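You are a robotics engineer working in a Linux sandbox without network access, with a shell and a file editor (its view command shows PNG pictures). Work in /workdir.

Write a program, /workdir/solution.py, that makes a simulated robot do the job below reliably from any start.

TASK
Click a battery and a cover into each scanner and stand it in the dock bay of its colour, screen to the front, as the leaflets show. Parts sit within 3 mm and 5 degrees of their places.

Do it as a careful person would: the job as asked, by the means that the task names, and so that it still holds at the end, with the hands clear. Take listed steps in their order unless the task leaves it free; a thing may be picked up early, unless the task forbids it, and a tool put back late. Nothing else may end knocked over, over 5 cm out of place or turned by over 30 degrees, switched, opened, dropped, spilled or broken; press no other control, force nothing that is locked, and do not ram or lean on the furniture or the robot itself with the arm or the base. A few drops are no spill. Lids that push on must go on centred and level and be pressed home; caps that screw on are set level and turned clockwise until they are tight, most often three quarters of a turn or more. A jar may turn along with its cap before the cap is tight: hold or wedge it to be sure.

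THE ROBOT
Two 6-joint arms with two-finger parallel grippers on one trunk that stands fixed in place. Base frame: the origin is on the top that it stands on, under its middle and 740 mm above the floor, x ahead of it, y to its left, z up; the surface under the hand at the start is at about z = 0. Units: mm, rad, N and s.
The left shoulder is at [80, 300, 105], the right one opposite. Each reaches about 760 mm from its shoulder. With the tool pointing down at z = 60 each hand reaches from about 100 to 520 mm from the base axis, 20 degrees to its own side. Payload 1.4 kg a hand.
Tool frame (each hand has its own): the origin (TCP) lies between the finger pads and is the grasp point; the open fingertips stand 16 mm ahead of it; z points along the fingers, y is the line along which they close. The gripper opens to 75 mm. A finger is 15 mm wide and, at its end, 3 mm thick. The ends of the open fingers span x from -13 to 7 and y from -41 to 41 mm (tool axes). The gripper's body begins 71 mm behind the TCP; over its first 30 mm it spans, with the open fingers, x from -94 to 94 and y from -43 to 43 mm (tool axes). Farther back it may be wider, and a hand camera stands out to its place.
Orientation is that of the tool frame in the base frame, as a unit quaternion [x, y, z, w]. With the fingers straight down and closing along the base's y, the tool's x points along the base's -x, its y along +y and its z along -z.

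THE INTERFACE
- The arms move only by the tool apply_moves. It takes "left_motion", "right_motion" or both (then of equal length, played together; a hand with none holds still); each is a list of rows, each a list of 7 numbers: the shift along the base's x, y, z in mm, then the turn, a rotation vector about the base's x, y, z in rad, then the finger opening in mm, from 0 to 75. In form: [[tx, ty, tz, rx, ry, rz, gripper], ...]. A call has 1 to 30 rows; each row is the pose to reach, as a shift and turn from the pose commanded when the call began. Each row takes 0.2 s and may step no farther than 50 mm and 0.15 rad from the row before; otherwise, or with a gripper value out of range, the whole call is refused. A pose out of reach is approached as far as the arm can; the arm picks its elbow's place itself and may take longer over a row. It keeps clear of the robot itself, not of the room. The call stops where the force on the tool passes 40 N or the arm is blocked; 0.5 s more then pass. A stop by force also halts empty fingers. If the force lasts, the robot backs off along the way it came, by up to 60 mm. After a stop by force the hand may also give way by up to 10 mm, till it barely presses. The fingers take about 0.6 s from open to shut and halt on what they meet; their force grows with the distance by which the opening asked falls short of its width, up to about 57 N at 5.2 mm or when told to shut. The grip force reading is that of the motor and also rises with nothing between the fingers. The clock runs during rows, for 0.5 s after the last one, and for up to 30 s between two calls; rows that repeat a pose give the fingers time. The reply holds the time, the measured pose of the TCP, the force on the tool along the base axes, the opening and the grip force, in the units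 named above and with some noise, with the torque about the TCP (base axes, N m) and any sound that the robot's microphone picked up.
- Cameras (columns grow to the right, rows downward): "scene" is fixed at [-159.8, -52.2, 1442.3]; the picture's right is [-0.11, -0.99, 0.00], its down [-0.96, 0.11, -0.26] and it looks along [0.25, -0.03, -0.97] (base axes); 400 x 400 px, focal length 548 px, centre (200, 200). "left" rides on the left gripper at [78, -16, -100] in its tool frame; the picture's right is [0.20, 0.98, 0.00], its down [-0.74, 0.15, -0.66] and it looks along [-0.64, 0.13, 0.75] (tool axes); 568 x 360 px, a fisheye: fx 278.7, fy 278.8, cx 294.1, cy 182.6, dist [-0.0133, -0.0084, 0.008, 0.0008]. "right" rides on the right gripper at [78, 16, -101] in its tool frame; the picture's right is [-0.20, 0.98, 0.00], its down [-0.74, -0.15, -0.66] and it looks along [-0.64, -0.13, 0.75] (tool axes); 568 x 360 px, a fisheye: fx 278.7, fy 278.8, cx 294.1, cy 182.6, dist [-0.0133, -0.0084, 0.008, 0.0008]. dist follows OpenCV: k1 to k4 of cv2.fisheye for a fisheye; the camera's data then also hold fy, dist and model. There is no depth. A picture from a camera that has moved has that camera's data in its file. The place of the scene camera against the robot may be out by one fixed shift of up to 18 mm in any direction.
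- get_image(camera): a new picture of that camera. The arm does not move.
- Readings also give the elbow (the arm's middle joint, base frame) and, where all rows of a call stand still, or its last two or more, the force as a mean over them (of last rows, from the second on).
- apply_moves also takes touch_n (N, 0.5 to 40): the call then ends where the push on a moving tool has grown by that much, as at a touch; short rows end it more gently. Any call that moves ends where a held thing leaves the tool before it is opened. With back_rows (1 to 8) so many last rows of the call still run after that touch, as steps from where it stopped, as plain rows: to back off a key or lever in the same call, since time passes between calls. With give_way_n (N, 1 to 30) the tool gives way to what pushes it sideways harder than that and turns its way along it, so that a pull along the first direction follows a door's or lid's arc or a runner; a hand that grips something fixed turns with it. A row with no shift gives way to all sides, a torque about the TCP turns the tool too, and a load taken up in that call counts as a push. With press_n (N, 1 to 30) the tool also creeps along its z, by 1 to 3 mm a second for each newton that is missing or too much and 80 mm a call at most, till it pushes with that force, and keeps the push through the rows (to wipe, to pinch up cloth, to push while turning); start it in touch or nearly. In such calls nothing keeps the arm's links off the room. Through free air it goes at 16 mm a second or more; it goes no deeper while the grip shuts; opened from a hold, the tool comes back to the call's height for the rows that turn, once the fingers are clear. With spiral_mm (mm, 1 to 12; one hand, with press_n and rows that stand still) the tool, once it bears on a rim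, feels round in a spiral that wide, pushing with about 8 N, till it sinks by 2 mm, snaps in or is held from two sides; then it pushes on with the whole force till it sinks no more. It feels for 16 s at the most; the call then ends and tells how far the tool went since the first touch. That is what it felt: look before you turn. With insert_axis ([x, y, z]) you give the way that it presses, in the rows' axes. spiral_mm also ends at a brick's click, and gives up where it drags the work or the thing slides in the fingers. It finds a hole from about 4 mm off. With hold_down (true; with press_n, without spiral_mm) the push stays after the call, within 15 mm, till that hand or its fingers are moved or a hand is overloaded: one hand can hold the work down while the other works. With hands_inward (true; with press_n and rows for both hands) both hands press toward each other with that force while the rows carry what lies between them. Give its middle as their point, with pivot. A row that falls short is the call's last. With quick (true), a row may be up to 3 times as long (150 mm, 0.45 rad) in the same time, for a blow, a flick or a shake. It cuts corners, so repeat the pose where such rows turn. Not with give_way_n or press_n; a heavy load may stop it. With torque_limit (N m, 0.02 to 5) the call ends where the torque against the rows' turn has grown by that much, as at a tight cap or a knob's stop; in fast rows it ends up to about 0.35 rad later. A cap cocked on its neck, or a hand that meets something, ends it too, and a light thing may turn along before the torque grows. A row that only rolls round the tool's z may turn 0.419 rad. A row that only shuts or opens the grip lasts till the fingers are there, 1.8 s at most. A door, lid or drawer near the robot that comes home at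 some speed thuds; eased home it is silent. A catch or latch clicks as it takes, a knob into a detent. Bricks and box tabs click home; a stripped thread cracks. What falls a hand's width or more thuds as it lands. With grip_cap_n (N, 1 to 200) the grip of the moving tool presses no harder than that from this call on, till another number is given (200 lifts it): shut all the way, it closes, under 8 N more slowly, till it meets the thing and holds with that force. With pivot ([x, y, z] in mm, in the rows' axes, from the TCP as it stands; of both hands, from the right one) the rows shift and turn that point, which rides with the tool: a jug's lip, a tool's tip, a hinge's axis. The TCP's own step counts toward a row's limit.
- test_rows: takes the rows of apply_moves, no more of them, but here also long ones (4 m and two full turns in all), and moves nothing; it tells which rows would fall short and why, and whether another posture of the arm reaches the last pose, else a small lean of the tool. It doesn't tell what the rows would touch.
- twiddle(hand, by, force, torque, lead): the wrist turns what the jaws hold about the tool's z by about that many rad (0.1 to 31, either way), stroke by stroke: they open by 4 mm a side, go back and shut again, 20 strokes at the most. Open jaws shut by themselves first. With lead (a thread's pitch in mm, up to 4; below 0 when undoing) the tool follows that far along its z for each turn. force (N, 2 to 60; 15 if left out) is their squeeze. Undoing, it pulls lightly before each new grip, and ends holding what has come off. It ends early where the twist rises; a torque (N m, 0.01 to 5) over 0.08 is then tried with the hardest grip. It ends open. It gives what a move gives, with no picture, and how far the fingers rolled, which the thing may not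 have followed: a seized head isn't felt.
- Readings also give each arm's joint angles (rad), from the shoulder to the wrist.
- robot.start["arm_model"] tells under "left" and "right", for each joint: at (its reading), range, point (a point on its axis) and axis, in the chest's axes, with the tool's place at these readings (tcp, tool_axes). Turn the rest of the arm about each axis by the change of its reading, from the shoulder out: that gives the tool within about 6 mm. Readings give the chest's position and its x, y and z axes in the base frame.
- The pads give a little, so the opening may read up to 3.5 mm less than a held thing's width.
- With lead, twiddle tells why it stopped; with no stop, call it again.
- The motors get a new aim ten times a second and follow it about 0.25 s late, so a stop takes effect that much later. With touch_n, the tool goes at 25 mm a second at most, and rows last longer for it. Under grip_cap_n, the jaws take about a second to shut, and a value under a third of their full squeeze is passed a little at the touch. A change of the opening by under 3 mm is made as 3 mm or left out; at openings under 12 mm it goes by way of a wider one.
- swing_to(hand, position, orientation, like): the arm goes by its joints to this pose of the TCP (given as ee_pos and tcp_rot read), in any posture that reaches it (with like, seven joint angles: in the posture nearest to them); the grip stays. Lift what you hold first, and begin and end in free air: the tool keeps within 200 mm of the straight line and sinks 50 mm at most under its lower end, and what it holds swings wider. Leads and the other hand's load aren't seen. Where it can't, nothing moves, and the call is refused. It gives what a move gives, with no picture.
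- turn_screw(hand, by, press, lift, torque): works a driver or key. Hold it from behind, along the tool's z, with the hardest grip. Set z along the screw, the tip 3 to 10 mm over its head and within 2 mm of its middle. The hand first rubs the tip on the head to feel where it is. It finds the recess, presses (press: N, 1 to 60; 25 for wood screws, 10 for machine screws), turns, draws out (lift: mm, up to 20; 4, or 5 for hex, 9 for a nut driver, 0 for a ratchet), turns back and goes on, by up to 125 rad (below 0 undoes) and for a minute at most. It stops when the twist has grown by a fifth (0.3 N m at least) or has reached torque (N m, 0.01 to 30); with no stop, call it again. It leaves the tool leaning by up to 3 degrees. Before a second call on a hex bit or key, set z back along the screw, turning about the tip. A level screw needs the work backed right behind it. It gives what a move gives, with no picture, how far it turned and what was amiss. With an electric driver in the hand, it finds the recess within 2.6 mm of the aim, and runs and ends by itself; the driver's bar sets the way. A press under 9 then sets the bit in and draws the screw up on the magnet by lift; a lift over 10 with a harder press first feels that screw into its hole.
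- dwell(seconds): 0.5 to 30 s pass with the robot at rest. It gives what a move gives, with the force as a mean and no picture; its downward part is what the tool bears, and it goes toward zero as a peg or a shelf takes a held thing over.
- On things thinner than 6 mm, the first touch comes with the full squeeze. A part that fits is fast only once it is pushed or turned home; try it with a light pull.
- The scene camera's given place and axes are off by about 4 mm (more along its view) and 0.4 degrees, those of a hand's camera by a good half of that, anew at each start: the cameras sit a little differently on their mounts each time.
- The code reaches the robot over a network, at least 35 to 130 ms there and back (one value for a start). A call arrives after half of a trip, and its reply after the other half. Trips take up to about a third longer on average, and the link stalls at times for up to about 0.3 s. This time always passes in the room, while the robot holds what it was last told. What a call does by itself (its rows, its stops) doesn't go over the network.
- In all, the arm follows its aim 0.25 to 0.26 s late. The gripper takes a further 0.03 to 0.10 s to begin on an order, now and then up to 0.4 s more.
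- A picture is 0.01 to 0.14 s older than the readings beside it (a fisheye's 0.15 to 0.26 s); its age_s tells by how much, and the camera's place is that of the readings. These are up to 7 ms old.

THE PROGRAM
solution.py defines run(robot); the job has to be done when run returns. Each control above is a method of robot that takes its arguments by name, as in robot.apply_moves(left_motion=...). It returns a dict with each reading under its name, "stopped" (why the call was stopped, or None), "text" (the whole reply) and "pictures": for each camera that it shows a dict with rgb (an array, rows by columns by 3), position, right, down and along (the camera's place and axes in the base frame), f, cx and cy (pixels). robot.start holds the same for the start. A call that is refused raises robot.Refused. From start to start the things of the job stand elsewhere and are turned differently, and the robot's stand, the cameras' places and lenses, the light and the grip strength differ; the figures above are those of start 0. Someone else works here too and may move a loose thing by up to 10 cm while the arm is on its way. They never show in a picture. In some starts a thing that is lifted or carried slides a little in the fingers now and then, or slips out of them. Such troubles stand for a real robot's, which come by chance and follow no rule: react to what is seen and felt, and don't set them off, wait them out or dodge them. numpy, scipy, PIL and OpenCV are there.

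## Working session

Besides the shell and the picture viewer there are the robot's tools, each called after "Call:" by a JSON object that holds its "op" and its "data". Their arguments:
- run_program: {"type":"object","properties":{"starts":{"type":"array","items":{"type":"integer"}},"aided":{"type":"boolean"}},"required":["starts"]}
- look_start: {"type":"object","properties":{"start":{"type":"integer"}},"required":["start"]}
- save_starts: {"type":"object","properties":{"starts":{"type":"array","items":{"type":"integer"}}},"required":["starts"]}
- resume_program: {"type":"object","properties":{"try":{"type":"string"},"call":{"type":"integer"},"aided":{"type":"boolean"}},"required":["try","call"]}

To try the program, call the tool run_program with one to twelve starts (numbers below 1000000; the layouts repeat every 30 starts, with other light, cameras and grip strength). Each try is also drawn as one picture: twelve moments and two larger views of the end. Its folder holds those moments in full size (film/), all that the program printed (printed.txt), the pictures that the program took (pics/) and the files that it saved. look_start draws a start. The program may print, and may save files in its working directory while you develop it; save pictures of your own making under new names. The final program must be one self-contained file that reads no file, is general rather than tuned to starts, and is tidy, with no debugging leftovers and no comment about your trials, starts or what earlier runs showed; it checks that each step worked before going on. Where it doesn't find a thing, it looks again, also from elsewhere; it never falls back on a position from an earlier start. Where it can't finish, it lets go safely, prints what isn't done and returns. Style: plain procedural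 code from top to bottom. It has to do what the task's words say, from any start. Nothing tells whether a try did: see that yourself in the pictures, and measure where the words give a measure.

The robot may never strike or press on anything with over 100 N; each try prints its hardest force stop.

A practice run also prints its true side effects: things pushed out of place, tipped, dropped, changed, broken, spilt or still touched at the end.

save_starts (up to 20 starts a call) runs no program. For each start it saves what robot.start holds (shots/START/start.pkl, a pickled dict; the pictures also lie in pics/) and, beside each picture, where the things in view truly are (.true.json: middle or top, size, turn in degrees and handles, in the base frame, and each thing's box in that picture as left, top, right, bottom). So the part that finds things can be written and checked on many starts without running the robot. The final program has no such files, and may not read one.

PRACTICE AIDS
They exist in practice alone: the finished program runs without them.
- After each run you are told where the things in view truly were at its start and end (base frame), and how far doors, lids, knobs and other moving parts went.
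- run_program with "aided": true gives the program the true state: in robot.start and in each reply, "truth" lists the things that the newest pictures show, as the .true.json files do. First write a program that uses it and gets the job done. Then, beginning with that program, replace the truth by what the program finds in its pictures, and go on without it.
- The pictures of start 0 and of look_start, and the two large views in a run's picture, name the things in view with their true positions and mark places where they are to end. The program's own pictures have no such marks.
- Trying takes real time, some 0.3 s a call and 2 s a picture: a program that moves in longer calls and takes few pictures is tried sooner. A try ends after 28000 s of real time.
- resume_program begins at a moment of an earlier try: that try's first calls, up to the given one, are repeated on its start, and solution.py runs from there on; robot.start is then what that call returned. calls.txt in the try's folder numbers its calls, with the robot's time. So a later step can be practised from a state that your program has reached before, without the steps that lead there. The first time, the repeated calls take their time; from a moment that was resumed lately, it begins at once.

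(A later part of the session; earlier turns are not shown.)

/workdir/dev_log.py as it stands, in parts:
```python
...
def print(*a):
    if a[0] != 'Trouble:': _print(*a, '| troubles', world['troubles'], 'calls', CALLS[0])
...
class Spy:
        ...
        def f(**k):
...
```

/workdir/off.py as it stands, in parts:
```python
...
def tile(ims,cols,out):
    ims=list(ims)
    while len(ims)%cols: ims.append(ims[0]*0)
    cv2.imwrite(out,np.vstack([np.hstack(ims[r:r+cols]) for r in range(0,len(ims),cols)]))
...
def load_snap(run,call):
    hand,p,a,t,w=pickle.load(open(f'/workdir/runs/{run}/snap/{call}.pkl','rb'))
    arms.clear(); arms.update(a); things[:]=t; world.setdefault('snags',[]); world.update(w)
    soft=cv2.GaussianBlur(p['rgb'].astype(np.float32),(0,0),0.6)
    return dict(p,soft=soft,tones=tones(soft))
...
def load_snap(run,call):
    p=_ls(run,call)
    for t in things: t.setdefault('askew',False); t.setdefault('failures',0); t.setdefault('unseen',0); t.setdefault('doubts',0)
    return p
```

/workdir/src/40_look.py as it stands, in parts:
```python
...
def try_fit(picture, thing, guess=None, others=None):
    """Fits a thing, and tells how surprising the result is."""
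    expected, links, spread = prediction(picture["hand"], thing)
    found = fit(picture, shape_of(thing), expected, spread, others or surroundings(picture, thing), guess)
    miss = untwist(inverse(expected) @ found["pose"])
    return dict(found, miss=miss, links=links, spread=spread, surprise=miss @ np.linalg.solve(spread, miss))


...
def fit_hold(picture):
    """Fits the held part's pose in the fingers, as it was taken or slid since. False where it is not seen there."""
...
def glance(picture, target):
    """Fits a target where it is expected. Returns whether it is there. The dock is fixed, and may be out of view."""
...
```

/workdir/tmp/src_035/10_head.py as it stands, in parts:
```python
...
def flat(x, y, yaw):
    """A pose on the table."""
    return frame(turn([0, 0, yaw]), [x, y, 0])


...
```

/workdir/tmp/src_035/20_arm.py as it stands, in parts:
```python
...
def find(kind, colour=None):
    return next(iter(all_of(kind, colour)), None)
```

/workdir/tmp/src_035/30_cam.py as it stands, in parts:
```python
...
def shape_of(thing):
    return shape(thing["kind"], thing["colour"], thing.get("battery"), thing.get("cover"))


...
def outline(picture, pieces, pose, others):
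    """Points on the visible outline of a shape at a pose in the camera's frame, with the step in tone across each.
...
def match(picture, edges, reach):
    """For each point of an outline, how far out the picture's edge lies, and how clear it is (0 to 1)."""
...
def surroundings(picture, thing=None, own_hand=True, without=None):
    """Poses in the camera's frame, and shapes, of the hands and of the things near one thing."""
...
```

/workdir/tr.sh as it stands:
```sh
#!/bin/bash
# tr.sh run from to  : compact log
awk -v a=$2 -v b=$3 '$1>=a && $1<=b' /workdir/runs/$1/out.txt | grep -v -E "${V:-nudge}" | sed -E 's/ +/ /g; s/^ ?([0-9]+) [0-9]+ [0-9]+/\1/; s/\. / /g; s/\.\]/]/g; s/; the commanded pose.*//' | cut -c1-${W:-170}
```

Call:
{"op": "run_program", "data": {"starts": [125,126,127,128,129,130,131,132,133,134,135,136], "aided": true}}

```text
start 125: the program ran to its end; ended at 794 s after 718 calls; force stops 0; side effects: none; picture: runs/037_start125/film.png
truly, at the start (base frame, mm): parcel scanner middle [320.0, -12.0, 14.0], turned -97.0 degrees; parcel scanner middle [290.0, -205.0, 14.0], turned -87.0 degrees; parcel scanner middle [320.0, 96.0, 14.0], turned 98.0 degrees; parcel scanner middle [327.0, -120.0, 14.0], turned -85.0 degrees; scanner battery middle [189.0, 160.0, 9.0], turned -84.0 degrees; battery cover middle [197.0, -291.0, 7.0], turned -90.0 degrees; scanner battery middle [244.0, 273.0, 9.0], turned -88.0 degrees; battery cover middle [247.0, -431.0, 7.0], turned -72.0 degrees; scanner battery middle [278.0, 195.0, 9.0], turned -90.0 degrees; battery cover middle [324.0, -309.0, 7.0], turned -95.0 degrees; scanner battery middle [370.0, 238.0, 9.0], turned 155.0 degrees; battery cover middle [363.0, -399.0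, 7.0], turned -78.0 degrees; leaflet middle [612.0, -325.0, 133.0], turned -90.0 degrees; leaflet middle [604.0, 173.0, 133.0], turned -90.0 degrees; trial parcel middle [803.0, 406.0, 88.0], turned 97.0 degrees; trial parcel middle [795.0, -402.0, 23.0], turned 83.0 degrees
truly, at the end (base frame, mm): parcel scanner middle [461.0, 68.0, 87.0], turned 90.0 degrees; parcel scanner middle [460.0, -18.0, 87.0], turned 90.0 degrees; parcel scanner middle [460.0, -105.0, 87.0], turned 91.0 degrees; parcel scanner middle [461.0, -193.0, 87.0], turned 90.0 degrees; battery cover middle [472.0, -193.0, 87.0], turned 90.0 degrees; battery cover middle [471.0, -105.0, 87.0], turned 91.0 degrees; battery cover middle [472.0, 68.0, 87.0], turned 90.0 degrees; battery cover middle [472.0, -18.0, 87.0], turned 90.0 degrees; leaflet middle [612.0, -325.0, 133.0], turned -90.0 degrees; leaflet middle [604.0, 173.0, 133.0], turned -90.0 degrees
All four scanners stand in their bays. | troubles 1 calls 718

start 126: the program ran to its end; ended at 860 s after 755 calls; force stops 0; side effects: none; picture: runs/037_start126/film.png
truly, at the start (base frame, mm): parcel scanner middle [304.0, 17.0, 14.0], turned -88.0 degrees; parcel scanner middle [275.0, -137.0, 14.0], turned -91.0 degrees; parcel scanner middle [286.0, 116.0, 14.0], turned -111.0 degrees; parcel scanner middle [281.0, -59.0, 14.0], turned -89.0 degrees; scanner battery middle [277.0, 229.0, 9.0], turned -122.0 degrees; battery cover middle [134.0, -189.0, 7.0], turned -70.0 degrees; scanner battery middle [411.0, 387.0, 9.0], turned -9.0 degrees; battery cover middle [238.0, -359.0, 7.0], turned -76.0 degrees; scanner battery middle [443.0, 305.0, 9.0], turned -113.0 degrees; battery cover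 middle [335.0, -256.0, 7.0], turned -93.0 degrees; scanner battery middle [376.0, 220.0, 9.0], turned -77.0 degrees; battery cover middle [431.0, -281.0, 7.0], turned -72.0 degrees; leaflet middle [600.0, 232.0, 133.0], turned -88.0 degrees; leaflet middle [604.0, -247.0, 133.0], turned -90.0 degrees; trial parcel middle [795.0, 298.0, 25.0], turned 98.0 degrees; trial parcel middle [795.0, -352.0, 23.0], turned 83.0 degrees
truly, at the end (base frame, mm): parcel scanner middle [461.0, 118.0, 87.0], turned 90.0 degrees; parcel scanner middle [462.0, 31.0, 87.0], turned 90.0 degrees; parcel scanner middle [460.0, -56.0, 87.0], turned 90.0 degrees; parcel scanner middle [461.0, -143.0, 87.0], turned 90.0 degrees; battery cover middle [472.0, -56.0, 87.0], turned 90.0 degrees; battery cover middle [474.0, 31.0, 87.0], turned 90.0 degrees; battery cover middle [472.0, 118.0, 87.0], turned 90.0 degrees; battery cover middle [472.0, -143.0, 87.0], turned -90.0 degrees; leaflet middle [600.0, 232.0, 133.0], turned -88.0 degrees; leaflet middle [604.0, -247.0, 133.0], turned -90.0 degrees
All four scanners stand in their bays. | troubles 3 calls 755

start 127: the program ran to its end; ended at 815 s after 677 calls; force stops 0; side effects: none; picture: runs/037_start127/film.png
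truly, at the start (base frame, mm): parcel scanner middle [269.0, -10.0, 14.0], turned -81.0 degrees; parcel scanner middle [318.0, -208.0, 14.0], turned -83.0 degrees; parcel scanner middle [274.0, 107.0, 14.0], turned -100.0 degrees; parcel scanner middle [294.0, -109.0, 14.0], turned -84.0 degrees; scanner battery middle [245.0, 188.0, 9.0], turned -87.0 degrees; battery cover middle [216.0, -305.0, 7.0], turned -120.0 degrees; scanner battery middle [162.0, 213.0, 9.0], turned 166.0 degrees; battery cover middle [229.0, -436.0, 7.0], turned -68.0 degrees; scanner battery middle [446.0, 252.0, 9.0], turned 86.0 degrees; battery cover middle [371.0, -323.0, 7.0], turned -108.0 degrees; scanner battery middle [349.0, 304.0, 9.0], turned -67.0 degrees; battery cover middle [391.0, -450.0, 7.0], turned -84.0 degrees; leaflet middle [604.0, -297.0, 133.0], turned -90.0 degrees; leaflet middle [612.0, 187.0, 133.0], turned -91.0 degrees; trial parcel middle [795.0, 248.0, 25.0], turned 98.0 degrees; trial parcel middle [795.0, -402.0, 23.0], turned 83.0 degrees
truly, at the end (base frame, mm): parcel scanner middle [460.0, 69.0, 87.0], turned 90.0 degrees; parcel scanner middle [460.0, -18.0, 87.0], turned 90.0 degrees; parcel scanner middle [460.0, -105.0, 87.0], turned 90.0 degrees; parcel scanner middle [461.0, -193.0, 87.0], turned 90.0 degrees; battery cover middle [472.0, -105.0, 87.0], turned 90.0 degrees; battery cover middle [472.0, 69.0, 87.0], turned -90.0 degrees; battery cover middle [471.0, -18.0, 87.0], turned 90.0 degrees; battery cover middle [472.0, -193.0, 87.0], turned 90.0 degrees; leaflet middle [604.0, -297.0, 133.0], turned -90.0 degrees; leaflet middle [612.0, 187.0, 133.0], turned -91.0 degrees
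All four scanners stand in their bays. | troubles 0 calls 677

start 128: the program ran to its end; ended at 1169 s after 931 calls; force stops 0; side effects: none; picture: runs/037_start128/film.png
truly, at the start (base frame, mm): parcel scanner middle [316.0, 185.0, 14.0], turned -78.0 degrees; parcel scanner middle [281.0, -21.0, 14.0], turned -92.0 degrees; parcel scanner middle [270.0, 300.0, 14.0], turned -76.0 degrees; parcel scanner middle [245.0, 67.0, 14.0], turned -90.0 degrees; scanner battery middle [267.0, 392.0, 9.0], turned -133.0 degrees; battery cover middle [108.0, 24.0, 7.0], turned -92.0 degrees; scanner battery middle [201.0, 481.0, 9.0], turned -97.0 degrees; battery cover middle [228.0, -174.0, 7.0], turned -80.0 degrees; scanner battery middle [433.0, 374.0, 9.0], turned -81.0 degrees; battery cover middle [335.0, -102.0, 7.0], turned -94.0 degrees; scanner battery middle [309.0, 482.0, 9.0], turned 98.0 degrees; battery cover middle [441.0, -144.0, 7.0], turned -120.0 degrees; leaflet middle [610.0, 390.0, 133.0], turned -91.0 degrees; leaflet middle [614.0, -102.0, 133.0], turned -90.0 degrees; trial parcel middle [805.0, -367.0, 80.0], turned 84.0 degrees; trial parcel middle [805.0, -362.0, 30.0], turned 95.0 degrees
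truly, at the end (base frame, mm): parcel scanner middle [460.0, 269.0, 87.0], turned 90.0 degrees; parcel scanner middle [461.0, 181.0, 87.0], turned 90.0 degrees; parcel scanner middle [460.0, 95.0, 87.0], turned 90.0 degrees; parcel scanner middle [460.0, 7.0, 87.0], turned 90.0 degrees; battery cover middle [471.0, 95.0, 87.0], turned 90.0 degrees; battery cover middle [472.0, 181.0, 87.0], turned 90.0 degrees; battery cover middle [472.0, 269.0, 87.0], turned 90.0 degrees; battery cover middle [471.0, 7.0, 87.0], turned -90.0 degrees; leaflet middle [610.0, 390.0, 133.0], turned -91.0 degrees; leaflet middle [614.0, -102.0, 133.0], turned -90.0 degrees
All four scanners stand in their bays. | troubles 4 calls 931

start 129: the program ran to its end; ended at 910 s after 803 calls; force stops 0; side effects: none; picture: runs/037_start129/film.png
truly, at the start (base frame, mm): parcel scanner middle [247.0, 176.0, 14.0], turned -91.0 degrees; parcel scanner middle [294.0, -16.0, 14.0], turned -100.0 degrees; parcel scanner middle [237.0, 283.0, 14.0], turned -88.0 degrees; parcel scanner middle [300.0, 96.0, 14.0], turned -93.0 degrees; scanner battery middle [237.0, 365.0, 9.0], turned -54.0 degrees; battery cover middle [141.0, -14.0, 7.0], turned 2.0 degrees; scanner battery middle [174.0, 463.0, 9.0], turned -125.0 degrees; battery cover middle [159.0, -139.0, 7.0], turned -55.0 degrees; scanner battery middle [435.0, 396.0, 9.0], turned -109.0 degrees; battery cover middle [392.0, -108.0, 7.0], turned -102.0 degrees; scanner battery middle [316.0, 451.0, 9.0], turned -81.0 degrees; battery cover middle [267.0, -117.0, 7.0], turned -61.0 degrees; leaflet middle [610.0, 346.0, 133.0], turned -90.0 degrees; leaflet middle [614.0, -90.0, 133.0], turned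 -90.0 degrees; trial parcel middle [805.0, -367.0, 80.0], turned 84.0 degrees; trial parcel middle [805.0, -362.0, 30.0], turned 95.0 degrees
truly, at the end (base frame, mm): parcel scanner middle [461.0, 269.0, 87.0], turned 90.0 degrees; parcel scanner middle [461.0, 182.0, 87.0], turned 90.0 degrees; parcel scanner middle [461.0, 95.0, 87.0], turned 89.0 degrees; parcel scanner middle [460.0, 7.0, 87.0], turned 90.0 degrees; battery cover middle [472.0, 182.0, 87.0], turned 90.0 degrees; battery cover middle [472.0, 95.0, 87.0], turned -91.0 degrees; battery cover middle [471.0, 7.0, 87.0], turned 90.0 degrees; battery cover middle [472.0, 269.0, 87.0], turned -90.0 degrees; leaflet middle [610.0, 346.0, 133.0], turned -90.0 degrees; leaflet middle [614.0, -90.0, 133.0], turned -90.0 degrees
All four scanners stand in their bays. | troubles 0 calls 803

start 130: the program ran to its end; ended at 975 s after 810 calls; force stops 0; side effects: none; picture: runs/037_start130/film.png
truly, at the start (base frame, mm): parcel scanner middle [303.0, -129.0, 14.0], turned -95.0 degrees; parcel scanner middle [266.0, -289.0, 14.0], turned -90.0 degrees; parcel scanner middle [297.0, -43.0, 14.0], turned 93.0 degrees; parcel scanner middle [295.0, -210.0, 14.0], turned -88.0 degrees; scanner battery middle [284.0, 59.0, 9.0], turned -25.0 degrees; battery cover middle [227.0, -371.0, 7.0], turned -72.0 degrees; scanner battery middle [217.0, 156.0, 9.0], turned -121.0 degrees; battery cover middle [169.0, -453.0, 7.0], turned -90.0 degrees; scanner battery middle [442.0, 113.0, 9.0], turned -157.0 degrees; battery cover middle [377.0, -402.0, 7.0], turned -77.0 degrees; scanner battery middle [318.0, 204.0, 9.0], turned -73.0 degrees; battery cover middle [418.0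, -529.0, 7.0], turned 108.0 degrees; leaflet middle [604.0, -397.0, 133.0], turned -90.0 degrees; leaflet middle [604.0, 73.0, 133.0], turned -90.0 degrees; trial parcel middle [805.0, 308.0, 120.0], turned 81.0 degrees; trial parcel middle [805.0, 308.0, 35.0], turned 86.0 degrees
truly, at the end (base frame, mm): parcel scanner middle [461.0, -31.0, 87.0], turned 90.0 degrees; parcel scanner middle [462.0, -118.0, 87.0], turned 90.0 degrees; parcel scanner middle [462.0, -206.0, 87.0], turned 90.0 degrees; parcel scanner middle [460.0, -293.0, 87.0], turned 90.0 degrees; battery cover middle [473.0, -118.0, 87.0], turned -90.0 degrees; battery cover middle [473.0, -206.0, 87.0], turned 90.0 degrees; battery cover middle [472.0, -31.0, 87.0], turned -90.0 degrees; battery cover middle [472.0, -293.0, 87.0], turned -90.0 degrees; leaflet middle [604.0, -397.0, 133.0], turned -90.0 degrees; leaflet middle [604.0, 73.0, 133.0], turned -90.0 degrees
All four scanners stand in their bays. | troubles 0 calls 810

start 131: the program ran to its end; ended at 790 s after 690 calls; force stops 0; side effects: none; picture: runs/037_start131/film.png
truly, at the start (base frame, mm): parcel scanner middle [287.0, 89.0, 14.0], turned -95.0 degrees; parcel scanner middle [253.0, -98.0, 14.0], turned -86.0 degrees; parcel scanner middle [253.0, 203.0, 14.0], turned -108.0 degrees; parcel scanner middle [283.0, 0.0, 14.0], turned -84.0 degrees; scanner battery middle [262.0, 303.0, 9.0], turned -78.0 degrees; battery cover middle [243.0, -190.0, 7.0], turned -81.0 degrees; scanner battery middle [255.0, 398.0, 9.0], turned -80.0 degrees; battery cover middle [256.0, -300.0, 7.0], turned -86.0 degrees; scanner battery middle [407.0, 273.0, 9.0], turned -85.0 degrees; battery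 cover middle [347.0, -205.0, 7.0], turned -55.0 degrees; scanner battery middle [422.0, 436.0, 9.0], turned -159.0 degrees; battery cover middle [371.0, -355.0, 7.0], turned 162.0 degrees; leaflet middle [602.0, 277.0, 133.0], turned -88.0 degrees; leaflet middle [605.0, -185.0, 133.0], turned -92.0 degrees; trial parcel middle [795.0, 348.0, 25.0], turned 98.0 degrees
truly, at the end (base frame, mm): parcel scanner middle [460.0, 169.0, 87.0], turned 89.0 degrees; parcel scanner middle [460.0, 81.0, 87.0], turned 90.0 degrees; parcel scanner middle [460.0, -5.0, 87.0], turned 90.0 degrees; parcel scanner middle [460.0, -92.0, 87.0], turned 91.0 degrees; battery cover middle [471.0, -5.0, 87.0], turned 90.0 degrees; battery cover middle [472.0, -92.0, 87.0], turned 91.0 degrees; battery cover middle [471.0, 81.0, 87.0], turned 90.0 degrees; battery cover middle [472.0, 169.0, 87.0], turned 89.0 degrees; leaflet middle [602.0, 277.0, 133.0], turned -88.0 degrees; leaflet middle [605.0, -185.0, 133.0], turned -92.0 degrees
All four scanners stand in their bays. | troubles 0 calls 690

start 132: the program ran to its end; ended at 786 s after 673 calls; force stops 0; side effects: none; picture: runs/037_start132/film.png
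truly, at the start (base frame, mm): parcel scanner middle [240.0, 174.0, 14.0], turned -89.0 degrees; parcel scanner middle [312.0, -24.0, 14.0], turned -85.0 degrees; parcel scanner middle [291.0, 267.0, 14.0], turned 91.0 degrees; parcel scanner middle [253.0, 74.0, 14.0], turned -81.0 degrees; scanner battery middle [199.0, 409.0, 9.0], turned -90.0 degrees; battery cover middle [141.0, -25.0, 7.0], turned -114.0 degrees; scanner battery middle [195.0, 493.0, 9.0], turned -85.0 degrees; battery cover middle [209.0, -194.0, 7.0], turned -85.0 degrees; scanner battery middle [243.0, 343.0, 9.0], turned -87.0 degrees; battery cover middle [330.0, -110.0, 7.0], turned -103.0 degrees; scanner battery middle [308.0, 478.0, 9.0], turned -57.0 degrees; battery cover middle [364.0, -232.0, 7.0], turned -84.0 degrees; leaflet middle [604.0, 373.0, 133.0], turned -90.0 degrees; leaflet middle [604.0, -97.0, 133.0], turned -90.0 degrees; trial parcel middle [805.0, -367.0, 80.0], turned 84.0 degrees; trial parcel middle [805.0, -362.0, 30.0], turned 95.0 degrees
truly, at the end (base frame, mm): parcel scanner middle [461.0, 269.0, 87.0], turned 90.0 degrees; parcel scanner middle [462.0, 181.0, 87.0], turned 90.0 degrees; parcel scanner middle [460.0, 94.0, 87.0], turned 90.0 degrees; parcel scanner middle [461.0, 7.0, 87.0], turned 90.0 degrees; battery cover middle [472.0, 7.0, 87.0], turned 90.0 degrees; battery cover middle [472.0, 94.0, 87.0], turned 90.0 degrees; battery cover middle [472.0, 269.0, 87.0], turned 90.0 degrees; battery cover middle [474.0, 181.0, 87.0], turned 90.0 degrees; leaflet middle [604.0, 373.0, 133.0], turned -90.0 degrees; leaflet middle [604.0, -97.0, 133.0], turned -90.0 degrees
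All four scanners stand in their bays. | troubles 0 calls 673

start 133: the program ran to its end; ended at 824 s after 719 calls; force stops 0; side effects: none; picture: runs/037_start133/film.png
truly, at the start (base frame, mm): parcel scanner middle [321.0, -26.0, 14.0], turned -97.0 degrees; parcel scanner middle [250.0, -201.0, 14.0], turned -98.0 degrees; parcel scanner middle [235.0, 74.0, 14.0], turned -103.0 degrees; parcel scanner middle [325.0, -114.0, 14.0], turned -91.0 degrees; scanner battery middle [253.0, 171.0, 9.0], turned -71.0 degrees; battery cover middle [237.0, -296.0, 7.0], turned -78.0 degrees; scanner battery middle [161.0, 177.0, 9.0], turned -66.0 degrees; battery cover middle [373.0, -496.0, 7.0], turned -91.0 degrees; scanner battery middle [445.0, 236.0, 9.0], turned -119.0 degrees; battery cover middle [357.0, -300.0, 7.0], turned -60.0 degrees; scanner battery middle [340.0, 220.0, 9.0], turned -114.0 degrees; battery cover middle [386.0, -401.0, 7.0], turned -71.0 degrees; leaflet middle [608.0, -301.0, 133.0], turned -91.0 degrees; leaflet middle [606.0, 197.0, 133.0], turned -90.0 degrees; trial parcel middle [795.0, 248.0, 25.0], turned 98.0 degrees; trial parcel middle [795.0, -402.0, 23.0], turned 83.0 degrees
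truly, at the end (base frame, mm): parcel scanner middle [461.0, 68.0, 87.0], turned 90.0 degrees; parcel scanner middle [460.0, -18.0, 87.0], turned 91.0 degrees; parcel scanner middle [460.0, -105.0, 87.0], turned 91.0 degrees; parcel scanner middle [460.0, -193.0, 87.0], turned 90.0 degrees; battery cover middle [471.0, -105.0, 87.0], turned 91.0 degrees; battery cover middle [472.0, 68.0, 87.0], turned 90.0 degrees; battery cover middle [472.0, -193.0, 87.0], turned 90.0 degrees; battery cover middle [471.0, -18.0, 87.0], turned 91.0 degrees; leaflet middle [608.0, -301.0, 133.0], turned -91.0 degrees; leaflet middle [606.0, 197.0, 133.0], turned -90.0 degrees
All four scanners stand in their bays. | troubles 1 calls 719

start 134: the program ran to its end; ended at 907 s after 812 calls; force stops 0; side effects: none; picture: runs/037_start134/film.png
truly, at the start (base frame, mm): parcel scanner middle [263.0, 94.0, 14.0], turned 79.0 degrees; parcel scanner middle [263.0, -110.0, 14.0], turned -88.0 degrees; parcel scanner middle [304.0, 205.0, 14.0], turned -96.0 degrees; parcel scanner middle [291.0, 3.0, 14.0], turned -87.0 degrees; scanner battery middle [145.0, 230.0, 9.0], turned -118.0 degrees; battery cover middle [176.0, -199.0, 7.0], turned -124.0 degrees; scanner battery middle [254.0, 397.0, 9.0], turned -124.0 degrees; battery cover middle [231.0, -340.0, 7.0], turned -59.0 degrees; scanner battery middle [355.0, 295.0, 9.0], turned -90.0 degrees; battery cover middle [440.0, -241.0, 7.0], turned -109.0 degrees; scanner battery middle [445.0, 397.0, 9.0], turned -87.0 degrees; battery cover middle [305.0, -215.0, 7.0], turned -178.0 degrees; leaflet middle [604.0, 273.0, 133.0], turned -90.0 degrees; leaflet middle [604.0, -197.0, 133.0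], turned -90.0 degrees; trial parcel middle [795.0, -302.0, 23.0], turned 83.0 degrees; trial parcel middle [795.0, 348.0, 25.0], turned 98.0 degrees
truly, at the end (base frame, mm): parcel scanner middle [460.0, 169.0, 87.0], turned 90.0 degrees; parcel scanner middle [461.0, 81.0, 87.0], turned 90.0 degrees; parcel scanner middle [460.0, -5.0, 87.0], turned 90.0 degrees; parcel scanner middle [461.0, -93.0, 87.0], turned 90.0 degrees; battery cover middle [472.0, 81.0, 87.0], turned 90.0 degrees; battery cover middle [472.0, -5.0, 87.0], turned 90.0 degrees; battery cover middle [472.0, -93.0, 87.0], turned -90.0 degrees; battery cover middle [472.0, 169.0, 87.0], turned -90.0 degrees; leaflet middle [604.0, 273.0, 133.0], turned -90.0 degrees; leaflet middle [604.0, -197.0, 133.0], turned -90.0 degrees
All four scanners stand in their bays. | troubles 1 calls 812

start 135: the program ran to its end; ended at 978 s after 806 calls; force stops 0; side effects: none; picture: runs/037_start135/film.png
truly, at the start (base frame, mm): parcel scanner middle [227.0, 29.0, 14.0], turned -101.0 degrees; parcel scanner middle [227.0, -141.0, 14.0], turned -84.0 degrees; parcel scanner middle [266.0, 136.0, 14.0], turned -83.0 degrees; parcel scanner middle [245.0, -60.0, 14.0], turned -88.0 degrees; scanner battery middle [93.0, 136.0, 9.0], turned 22.0 degrees; battery cover middle [202.0, -261.0, 7.0], turned 134.0 degrees; scanner battery middle [212.0, 342.0, 9.0], turned -80.0 degrees; battery cover middle [211.0, -361.0, 7.0], turned -83.0 degrees; scanner battery middle [271.0, 248.0, 9.0], turned 83.0 degrees; battery cover middle [350.0, -246.0, 7.0], turned -112.0 degrees; scanner battery middle [364.0, 321.0, 9.0], turned -73.0 degrees; battery cover middle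 [379.0, -377.0, 7.0], turned -108.0 degrees; leaflet middle [557.0, -254.0, 133.0], turned -89.0 degrees; leaflet middle [558.0, 209.0, 133.0], turned -91.0 degrees; trial parcel middle [745.0, 298.0, 25.0], turned 98.0 degrees; trial parcel middle [745.0, -352.0, 23.0], turned 83.0 degrees
truly, at the end (base frame, mm): parcel scanner middle [411.0, 119.0, 87.0], turned 90.0 degrees; parcel scanner middle [411.0, 32.0, 87.0], turned 90.0 degrees; parcel scanner middle [412.0, -55.0, 87.0], turned 90.0 degrees; parcel scanner middle [411.0, -142.0, 87.0], turned 90.0 degrees; battery cover middle [422.0, 32.0, 87.0], turned -90.0 degrees; battery cover middle [422.0, 119.0, 87.0], turned -90.0 degrees; battery cover middle [423.0, -55.0, 87.0], turned -90.0 degrees; battery cover middle [422.0, -142.0, 87.0], turned -90.0 degrees; leaflet middle [557.0, -254.0, 133.0], turned -89.0 degrees; leaflet middle [558.0, 209.0, 133.0], turned -91.0 degrees
All four scanners stand in their bays. | troubles 2 calls 806

start 136: the program ran to its end; ended at 790 s after 718 calls; force stops 0; side effects: none; picture: runs/037_start136/film.png
truly, at the start (base frame, mm): parcel scanner middle [322.0, -118.0, 14.0], turned -90.0 degrees; parcel scanner middle [276.0, -314.0, 14.0], turned -83.0 degrees; parcel scanner middle [241.0, -42.0, 14.0], turned -87.0 degrees; parcel scanner middle [253.0, -221.0, 14.0], turned -86.0 degrees; scanner battery middle [217.0, 106.0, 9.0], turned -83.0 degrees; battery cover middle [258.0, -401.0, 7.0], turned -88.0 degrees; scanner battery middle [362.0, 267.0, 9.0], turned -90.0 degrees; battery cover middle [139.0, -438.0, 7.0], turned -69.0 degrees; scanner battery middle [327.0, 66.0, 9.0], turned -129.0 degrees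; battery cover middle [369.0, -405.0, 7.0], turned -95.0 degrees; scanner battery middle [426.0, 103.0, 9.0], turned -82.0 degrees; battery cover middle [382.0, -520.0, 7.0], turned -79.0 degrees; leaflet middle [604.0, -397.0, 133.0], turned -90.0 degrees; leaflet middle [613.0, 53.0, 133.0], turned -90.0 degrees; trial parcel middle [805.0, 308.0, 35.0], turned 86.0 degrees
truly, at the end (base frame, mm): parcel scanner middle [460.0, -32.0, 87.0], turned 90.0 degrees; parcel scanner middle [461.0, -118.0, 87.0], turned 90.0 degrees; parcel scanner middle [460.0, -206.0, 87.0], turned 90.0 degrees; parcel scanner middle [460.0, -293.0, 87.0], turned 90.0 degrees; battery cover middle [471.0, -206.0, 87.0], turned 90.0 degrees; battery cover middle [472.0, -293.0, 87.0], turned 90.0 degrees; battery cover middle [472.0, -31.0, 87.0], turned 90.0 degrees; battery cover middle [472.0, -118.0, 87.0], turned 90.0 degrees; leaflet middle [604.0, -397.0, 133.0], turned -90.0 degrees; leaflet middle [613.0, 53.0, 133.0], turned -90.0 degrees
All four scanners stand in their bays. | troubles 0 calls 718
```

```bash
cd /workdir; cp -r src tmp/src_037; cat > tb.sh <<'EOF'
#!/bin/bash
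for d in runs/$1_*; do echo "== $d $(grep -oE 'stand_in_dock \w+ (red|yellow|green|blue)' $d/out.txt | awk '{printf substr($3,1,1)}')"; grep -E "TROUBLE|STOP|ASKEW|straighten|drag|set_down|press_home|Error" $d/out.txt | grep -v "held thing left" | sed -E 's/ +/ /g' | cut -c1-120; done
EOF
chmod +x tb.sh; ./tb.sh 037; for b in 031 032 034 035; do ./tb.sh $b | grep == | awk '{printf $3" "}'; echo; done
```

```text
== runs/037_start125 rygb
 61 72 140 TROUBLE the cover is not where it was
== runs/037_start126 rygb
 117 137 241 TROUBLE the move was stopped: the scanner slipped out of the fingers
 207 238 421 TROUBLE the scanner has moved
 462 526 807 TROUBLE no clear way for the right hand
== runs/037_start127 rygb
== runs/037_start128 rygb
 80 104 185 TROUBLE the battery is not where it was
 122 153 253 TROUBLE no clear way for the left hand
 591 691 986 TROUBLE the move was stopped: the battery slipped out of the fingers
 597 698 997 ASKEW battery None [249. 63. 21.] [-90. -3. 12.] b(466,181,87 91/90) c(471,95,87 90/90) b(466,269,87 92/90)
 622 721 1030 TROUBLE the scanner is not where it was
 897 1138 1606 straighten redscanner[448. 271.]
== runs/037_start129 rygb
== runs/037_start130 rygb
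== runs/037_start131 rygb
== runs/037_start132 rygb
== runs/037_start133 rygb
 90 117 215 TROUBLE the cover has moved
== runs/037_start134 rygb
 51 76 141 TROUBLE the battery is not where it was
== runs/037_start135 rygb
 65 96 176 TROUBLE the scanner lies otherwise than it seemed
 97 132 228 TROUBLE the scanner lies otherwise than it seemed
== runs/037_start136 rygb
rygb rygb rygb rygb rygb rygb rygb rrygb rygb rygb rygb rygb 
rygb rygb rygb ryg rygb rygb rygb rygb rygb rygb rygb rygb 
rygb rygb rygb rygb rygb rygb rygbbb rygb rygb rygb rygb ryg 
rygb rygb rygb rrrrrrrrrrrrrrrrrrrrygbr rygb rygb rygb rygb rygb rygb rygb rygb 
```

```bash
cd /workdir && V='nudge|hold' W=220 ./tr.sh 037_start135 40 110 | grep -v "look battery"; grep -E "BAY|truth" runs/037_start128/out.txt | sed -E 's/ +/ /g' | cut -c1-200
```

```text
41 survey right 12 -> 12 CC missing 1
44 survey left 12 -> 12 DBBybBr missing 1
47 survey left 12 -> 13 DBBrBg missing 0
47 fetch battery redscanner[227 29]
47 pick_up left battery[363 322] way1.0
47 go_to left [359 320 72]
51 survey left 13 -> 13 B missing 0
51 servo left battery[363 322] fn 3
54 servo left battery[363 322] fn 1.5
57 close_on left battery[364 321] 36
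60 fit_part left battery[363 320] redscanner[227 29]
60 go_to left [222 30 74]
62 servo left redscanner[227 29] fn 3
63 look redscanner[227 29] q0.85 s0.52 change [ 3.1 0.1 3.4 0.2 -0.6 -0.2] REL [-3.8 0.4 31.2 0.1 0.9 -0 ] F [0.8 0.5 0 ]
65 look redscanner[226 29] q0.83 s0.50 change [ 1.1 -0.7 0.6 -0.1 -0.2 -0.1] REL [ 0.6 0.5 30.8 -0.1 -0.3 -0.1] F [ 0.4 0.5 -0.6]
65 TROUBLE the scanner lies otherwise than it seemed
65 truth s(227,29,14 -101/0) s(227,-141,14 -84/0) s(266,136,14 -83/0) s(245,-60,14 -88/0) b(93,136,9 22/0) c(202,-261,7 134/0) b(212,342,9 -80/0) c(211,-361,7 -83/0) b(271,248,9 83/0) c(350,-246,7 -112/0) b(228,28,49 -10
65 recover
67 lay_aside left
67 put_down left [350 240 0]
67 go_to left [345 241 65] [.]
70 survey left 13 -> 13 DBg missing 0
72 let_go left 50
76 fetch battery redscanner[226 29]
76 pick_up left battery[271 248] way0.2
76 go_to left [269 248 71]
80 survey left 13 -> 13 DBBBg missing 0
80 servo left battery[271 248] fn 3
85 servo left battery[271 247] fn 1.5
89 close_on left battery[270 247] 36
92 fit_part left battery[268 248] redscanner[226 29]
92 go_to left [225 29 73]
94 servo left redscanner[226 29] fn 3
95 look redscanner[225 28] q0.89 s0.56 change [-2.4 1.1 2.7 -0.2 0.4 -0.2] REL [ 1.9 -3.4 28.4 0.7 -0.6 0.1] F [0.6 1.2 0.7]
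97 look redscanner[224 29] q0.90 s0.55 change [0.4 0.2 0.8 0 0.1 0.2] REL [ 0.8 2.1 28.1 1.3 -1.2 -0.1] F [ 1.5 -1.7 -0.8]
97 TROUBLE the scanner lies otherwise than it seemed
97 truth s(227,29,14 -101/0) s(227,-141,14 -84/0) s(266,136,14 -83/0) s(245,-60,14 -88/0) b(93,136,9 22/0) c(202,-261,7 134/0) b(212,342,9 -80/0) c(211,-361,7 -83/0) b(225,30,47 79/1) c(350,-246,7 -112/0) b(351,241,9 -10
97 recover
99 lay_aside left
99 put_down left [230 210 0]
99 go_to left [229 210 64] [.]
102 survey left 13 -> 13 DbBrg missing 0
104 let_go left 50
108 fetch battery redscanner[227 28]
108 pick_up left battery[350 241] way0.0
108 go_to left [349 241 71]
 80 104 185 truth s(258,-19,14 -90/0) s(315,-242,14 -63/0) s(270,300,14 -76/0) s(245,67,14 -90/0) b(332,384,9 -129/0) c(108,24,7 -92/0) b(201,481,9 -97/0) c(228,-174,7 -80/0) b(433,374,9 -81/0) c(335,
 122 153 253 truth s(258,-21,14 -90/0) s(315,-242,14 -63/0) s(270,300,14 -76/0) s(245,67,14 -90/0) b(332,384,9 -129/0) c(108,24,7 -92/0) b(258,-21,20 -91/3) c(228,-174,7 -80/0) b(433,374,9 -81/0) c(33
 209 248 405 BAY red True q0.90 s0.81 [-0.3 -1.5 0.2 -0.2 -0.4 0.2] [(461.0, 90)]
 370 433 661 BAY yellow True q0.92 s0.81 [-1.5 -0.1 0.3 -0.5 -0.1 -0. ] [(461.0, 90)]
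 550 641 927 BAY green True q0.81 s0.82 [-0.4 -0.2 -0. -0.4 -0.5 -0.1] [(460.0, 90)]
 591 691 986 truth s(461,269,87 90/90) s(461,181,87 90/90) s(460,95,87 90/90) s(245,55,14 -91/0) b(466,181,87 91/90) c(471,95,87 90/90) b(466,269,87 92/90) c(472,181,87 90/90) b(245,53,25 -91/12) c(47
 622 721 1030 truth s(461,269,87 90/90) s(461,181,87 90/90) s(460,95,87 90/90) s(247,65,41 -92/13) b(466,181,87 91/90) c(471,95,87 90/90) b(466,269,87 92/90) c(472,181,87 90/90) b(247,65,52 -91/2) c(4
 893 1135 1603 BAY blue True q0.85 s0.83 [-2.1 1.9 0.3 -0.4 -0.1 -0.3] [(460.0, 90)]
 897 1138 1606 BAY red True q0.93 s0.82 [ 0.3 0.3 -0.5 3.8 -0.5 0.1] [(465.0, 94)]
 917 1158 1629 BAY red True q0.98 s0.81 [-0. -0.9 -0.1 -0.3 -0.4 0.3] [(460.0, 90)]
 921 1160 1632 BAY yellow True q0.93 s0.82 [-0.5 0.4 0.7 -0.6 -0.1 0. ] [(461.0, 90)]
 925 1164 1635 BAY green True q0.83 s0.82 [-0.8 0.3 1. -0.5 -0.5 -0.1] [(460.0, 90)]
 929 1166 1637 BAY blue True q0.85 s0.82 [-1.3 0.4 -0. -0.3 -0.4 -0.2] [(460.0, 90)]
```

```bash
cd /workdir && cat > tmp/riv3.py <<'EOF'
exec(open('/workdir/off.py').read())
ims=[]
for run_,c,col in (('037_start135',63,'red'),('037_start135',65,'red'),('037_start135',97,'red')):
    p=load_snap(run_,c); t=find('scanner',col); fit_hold(p); glance(p,t)
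    for yaw in (0,np.pi):
        t2=dict(t,pose=t['pose']@flat(0,0,yaw)); f=try_fit(p,t2,others=surroundings(p,t)); print(c,yaw,f['quality'],f['share'],f['miss'])
        o=outline(p,shape_of(t),f['pose'],surroundings(p,t)); print(np.bincount(o['owner']))
        im=cv2.resize((255*(p['rgb']/255.)**.7).astype(np.uint8),None,fx=2,fy=2,interpolation=cv2.INTER_CUBIC)
        ff,q=match(p,o,2)
        for uv,a,b in zip(o['pixels'],ff,q): cv2.circle(im,tuple(((uv+.5)*8-2).astype(int)),6,(0,255,0) if abs(a)<1 and b>.5 else (255,0,255),-1,cv2.LINE_AA,2)
        ims.append(np.ascontiguousarray(im[::-1,::-1,::-1][220:,330:810]))
tile([ims[i] for i in (0,2,4,1,3,5)],3,'/workdir/tmp/a.png')
EOF
python3 tmp/riv3.py; V='nudge|hold|look|servo|go_to|truth' W=130 ./tr.sh 037_start128 597 895 | awk '/survey/{n++; next} {print} END{print n" surveys"}'
```

```text
63 0 0.8490566037735849 0.5193798449612403 [ 0.04 -0.17  0.3  -0.   -0.    0.  ]
[69 52 13]
63 3.141592653589793 0.9916666666666666 0.47058823529411764 [-0.05  0.15  0.26  0.    0.    0.  ]
[60 52]
65 0 0.8282240020371517 0.5038759689922481 [ 0.03 -0.12  0.18 -0.   -0.    0.  ]
[67 48 15]
65 3.141592653589793 0.9824561403508772 0.4430379746835443 [-0.04  0.1   0.18  0.    0.    0.  ]
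[58 48]
97 0 0.8977272727272727 0.5504201680672269 [-0.04  0.06  0.28  0.    0.   -0.  ]
[88 43]
97 3.141592653589793 0.9906759906759907 0.5396825396825397 [ 0.01 -0.14  0.23 -0.   -0.   -0.  ]
[78 44 15]
597 ASKEW battery None [249 63 21] [-90 -3 12] b(466,181,87 91/90) c(471,95,87 90/90) b(466,269,87 92/90) c(472,181,87 90/90) b(24
597 take_up battery[249 65]
597 pick_up left battery[249 65] way0.0
613 close_on left battery[245 57] 36
616 fit_part left battery[247 54] bluescanner[247 65]
622 TROUBLE the scanner is not where it was
622 recover
624 search fn [247 65 0]
639 park left
644 park right
658 search fn [247 65 0]
661 park right
666 park left
671 park right
685 park left
696 search fn None
705 park right
726 park right
732 fit_part left battery[278 190] bluescanner[329 246]
752 SOUND heard: snap
753 let_go left 46
755 bring_to_middle bluescanner[331 244]
755 move bluescanner[331 244] arr arr
755 pick_up left bluescanner[331 244] way1.0
765 close_on left bluescanner[331 245] 56
768 put_down left [260 0 0]
773 let_go left 70
777 fetch cover bluescanner[260 2]
777 move cover[ 443 -142] arr arr
777 pick_up right cover[ 443 -142] way1.7
777 park left
790 close_on right cover[ 443 -143] 52
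793 put_down right [ 290 -210 0]
799 let_go right 66
803 fetch cover bluescanner[260 2]
803 pick_up right cover[ 289 -210] way0.0
815 close_on right cover[ 290 -210] 52
818 fit_part right cover[ 289 -210] bluescanner[260 1]
834 SOUND heard: snap
835 let_go right 62
837 pick_up right bluescanner[261 2] way0.4
847 close_on right bluescanner[260 2] 56
850 hand_over right bluescanner[259 1] [24 -0 32]
861 close_on left bluescanner[231 -7] 56
865 stand_in_dock left bluescanner[230 -4]
865 park right
884 stand_upright left bluescanner[449 9] 2.3
890 let_go left 67
893 BAY blue True q0.85 s0.83 [-2.1 1.9 0.3 -0.4 -0.1 -0.3] [(460.0, 90)]
893 inspect redscanner[448 272]
39 surveys
```

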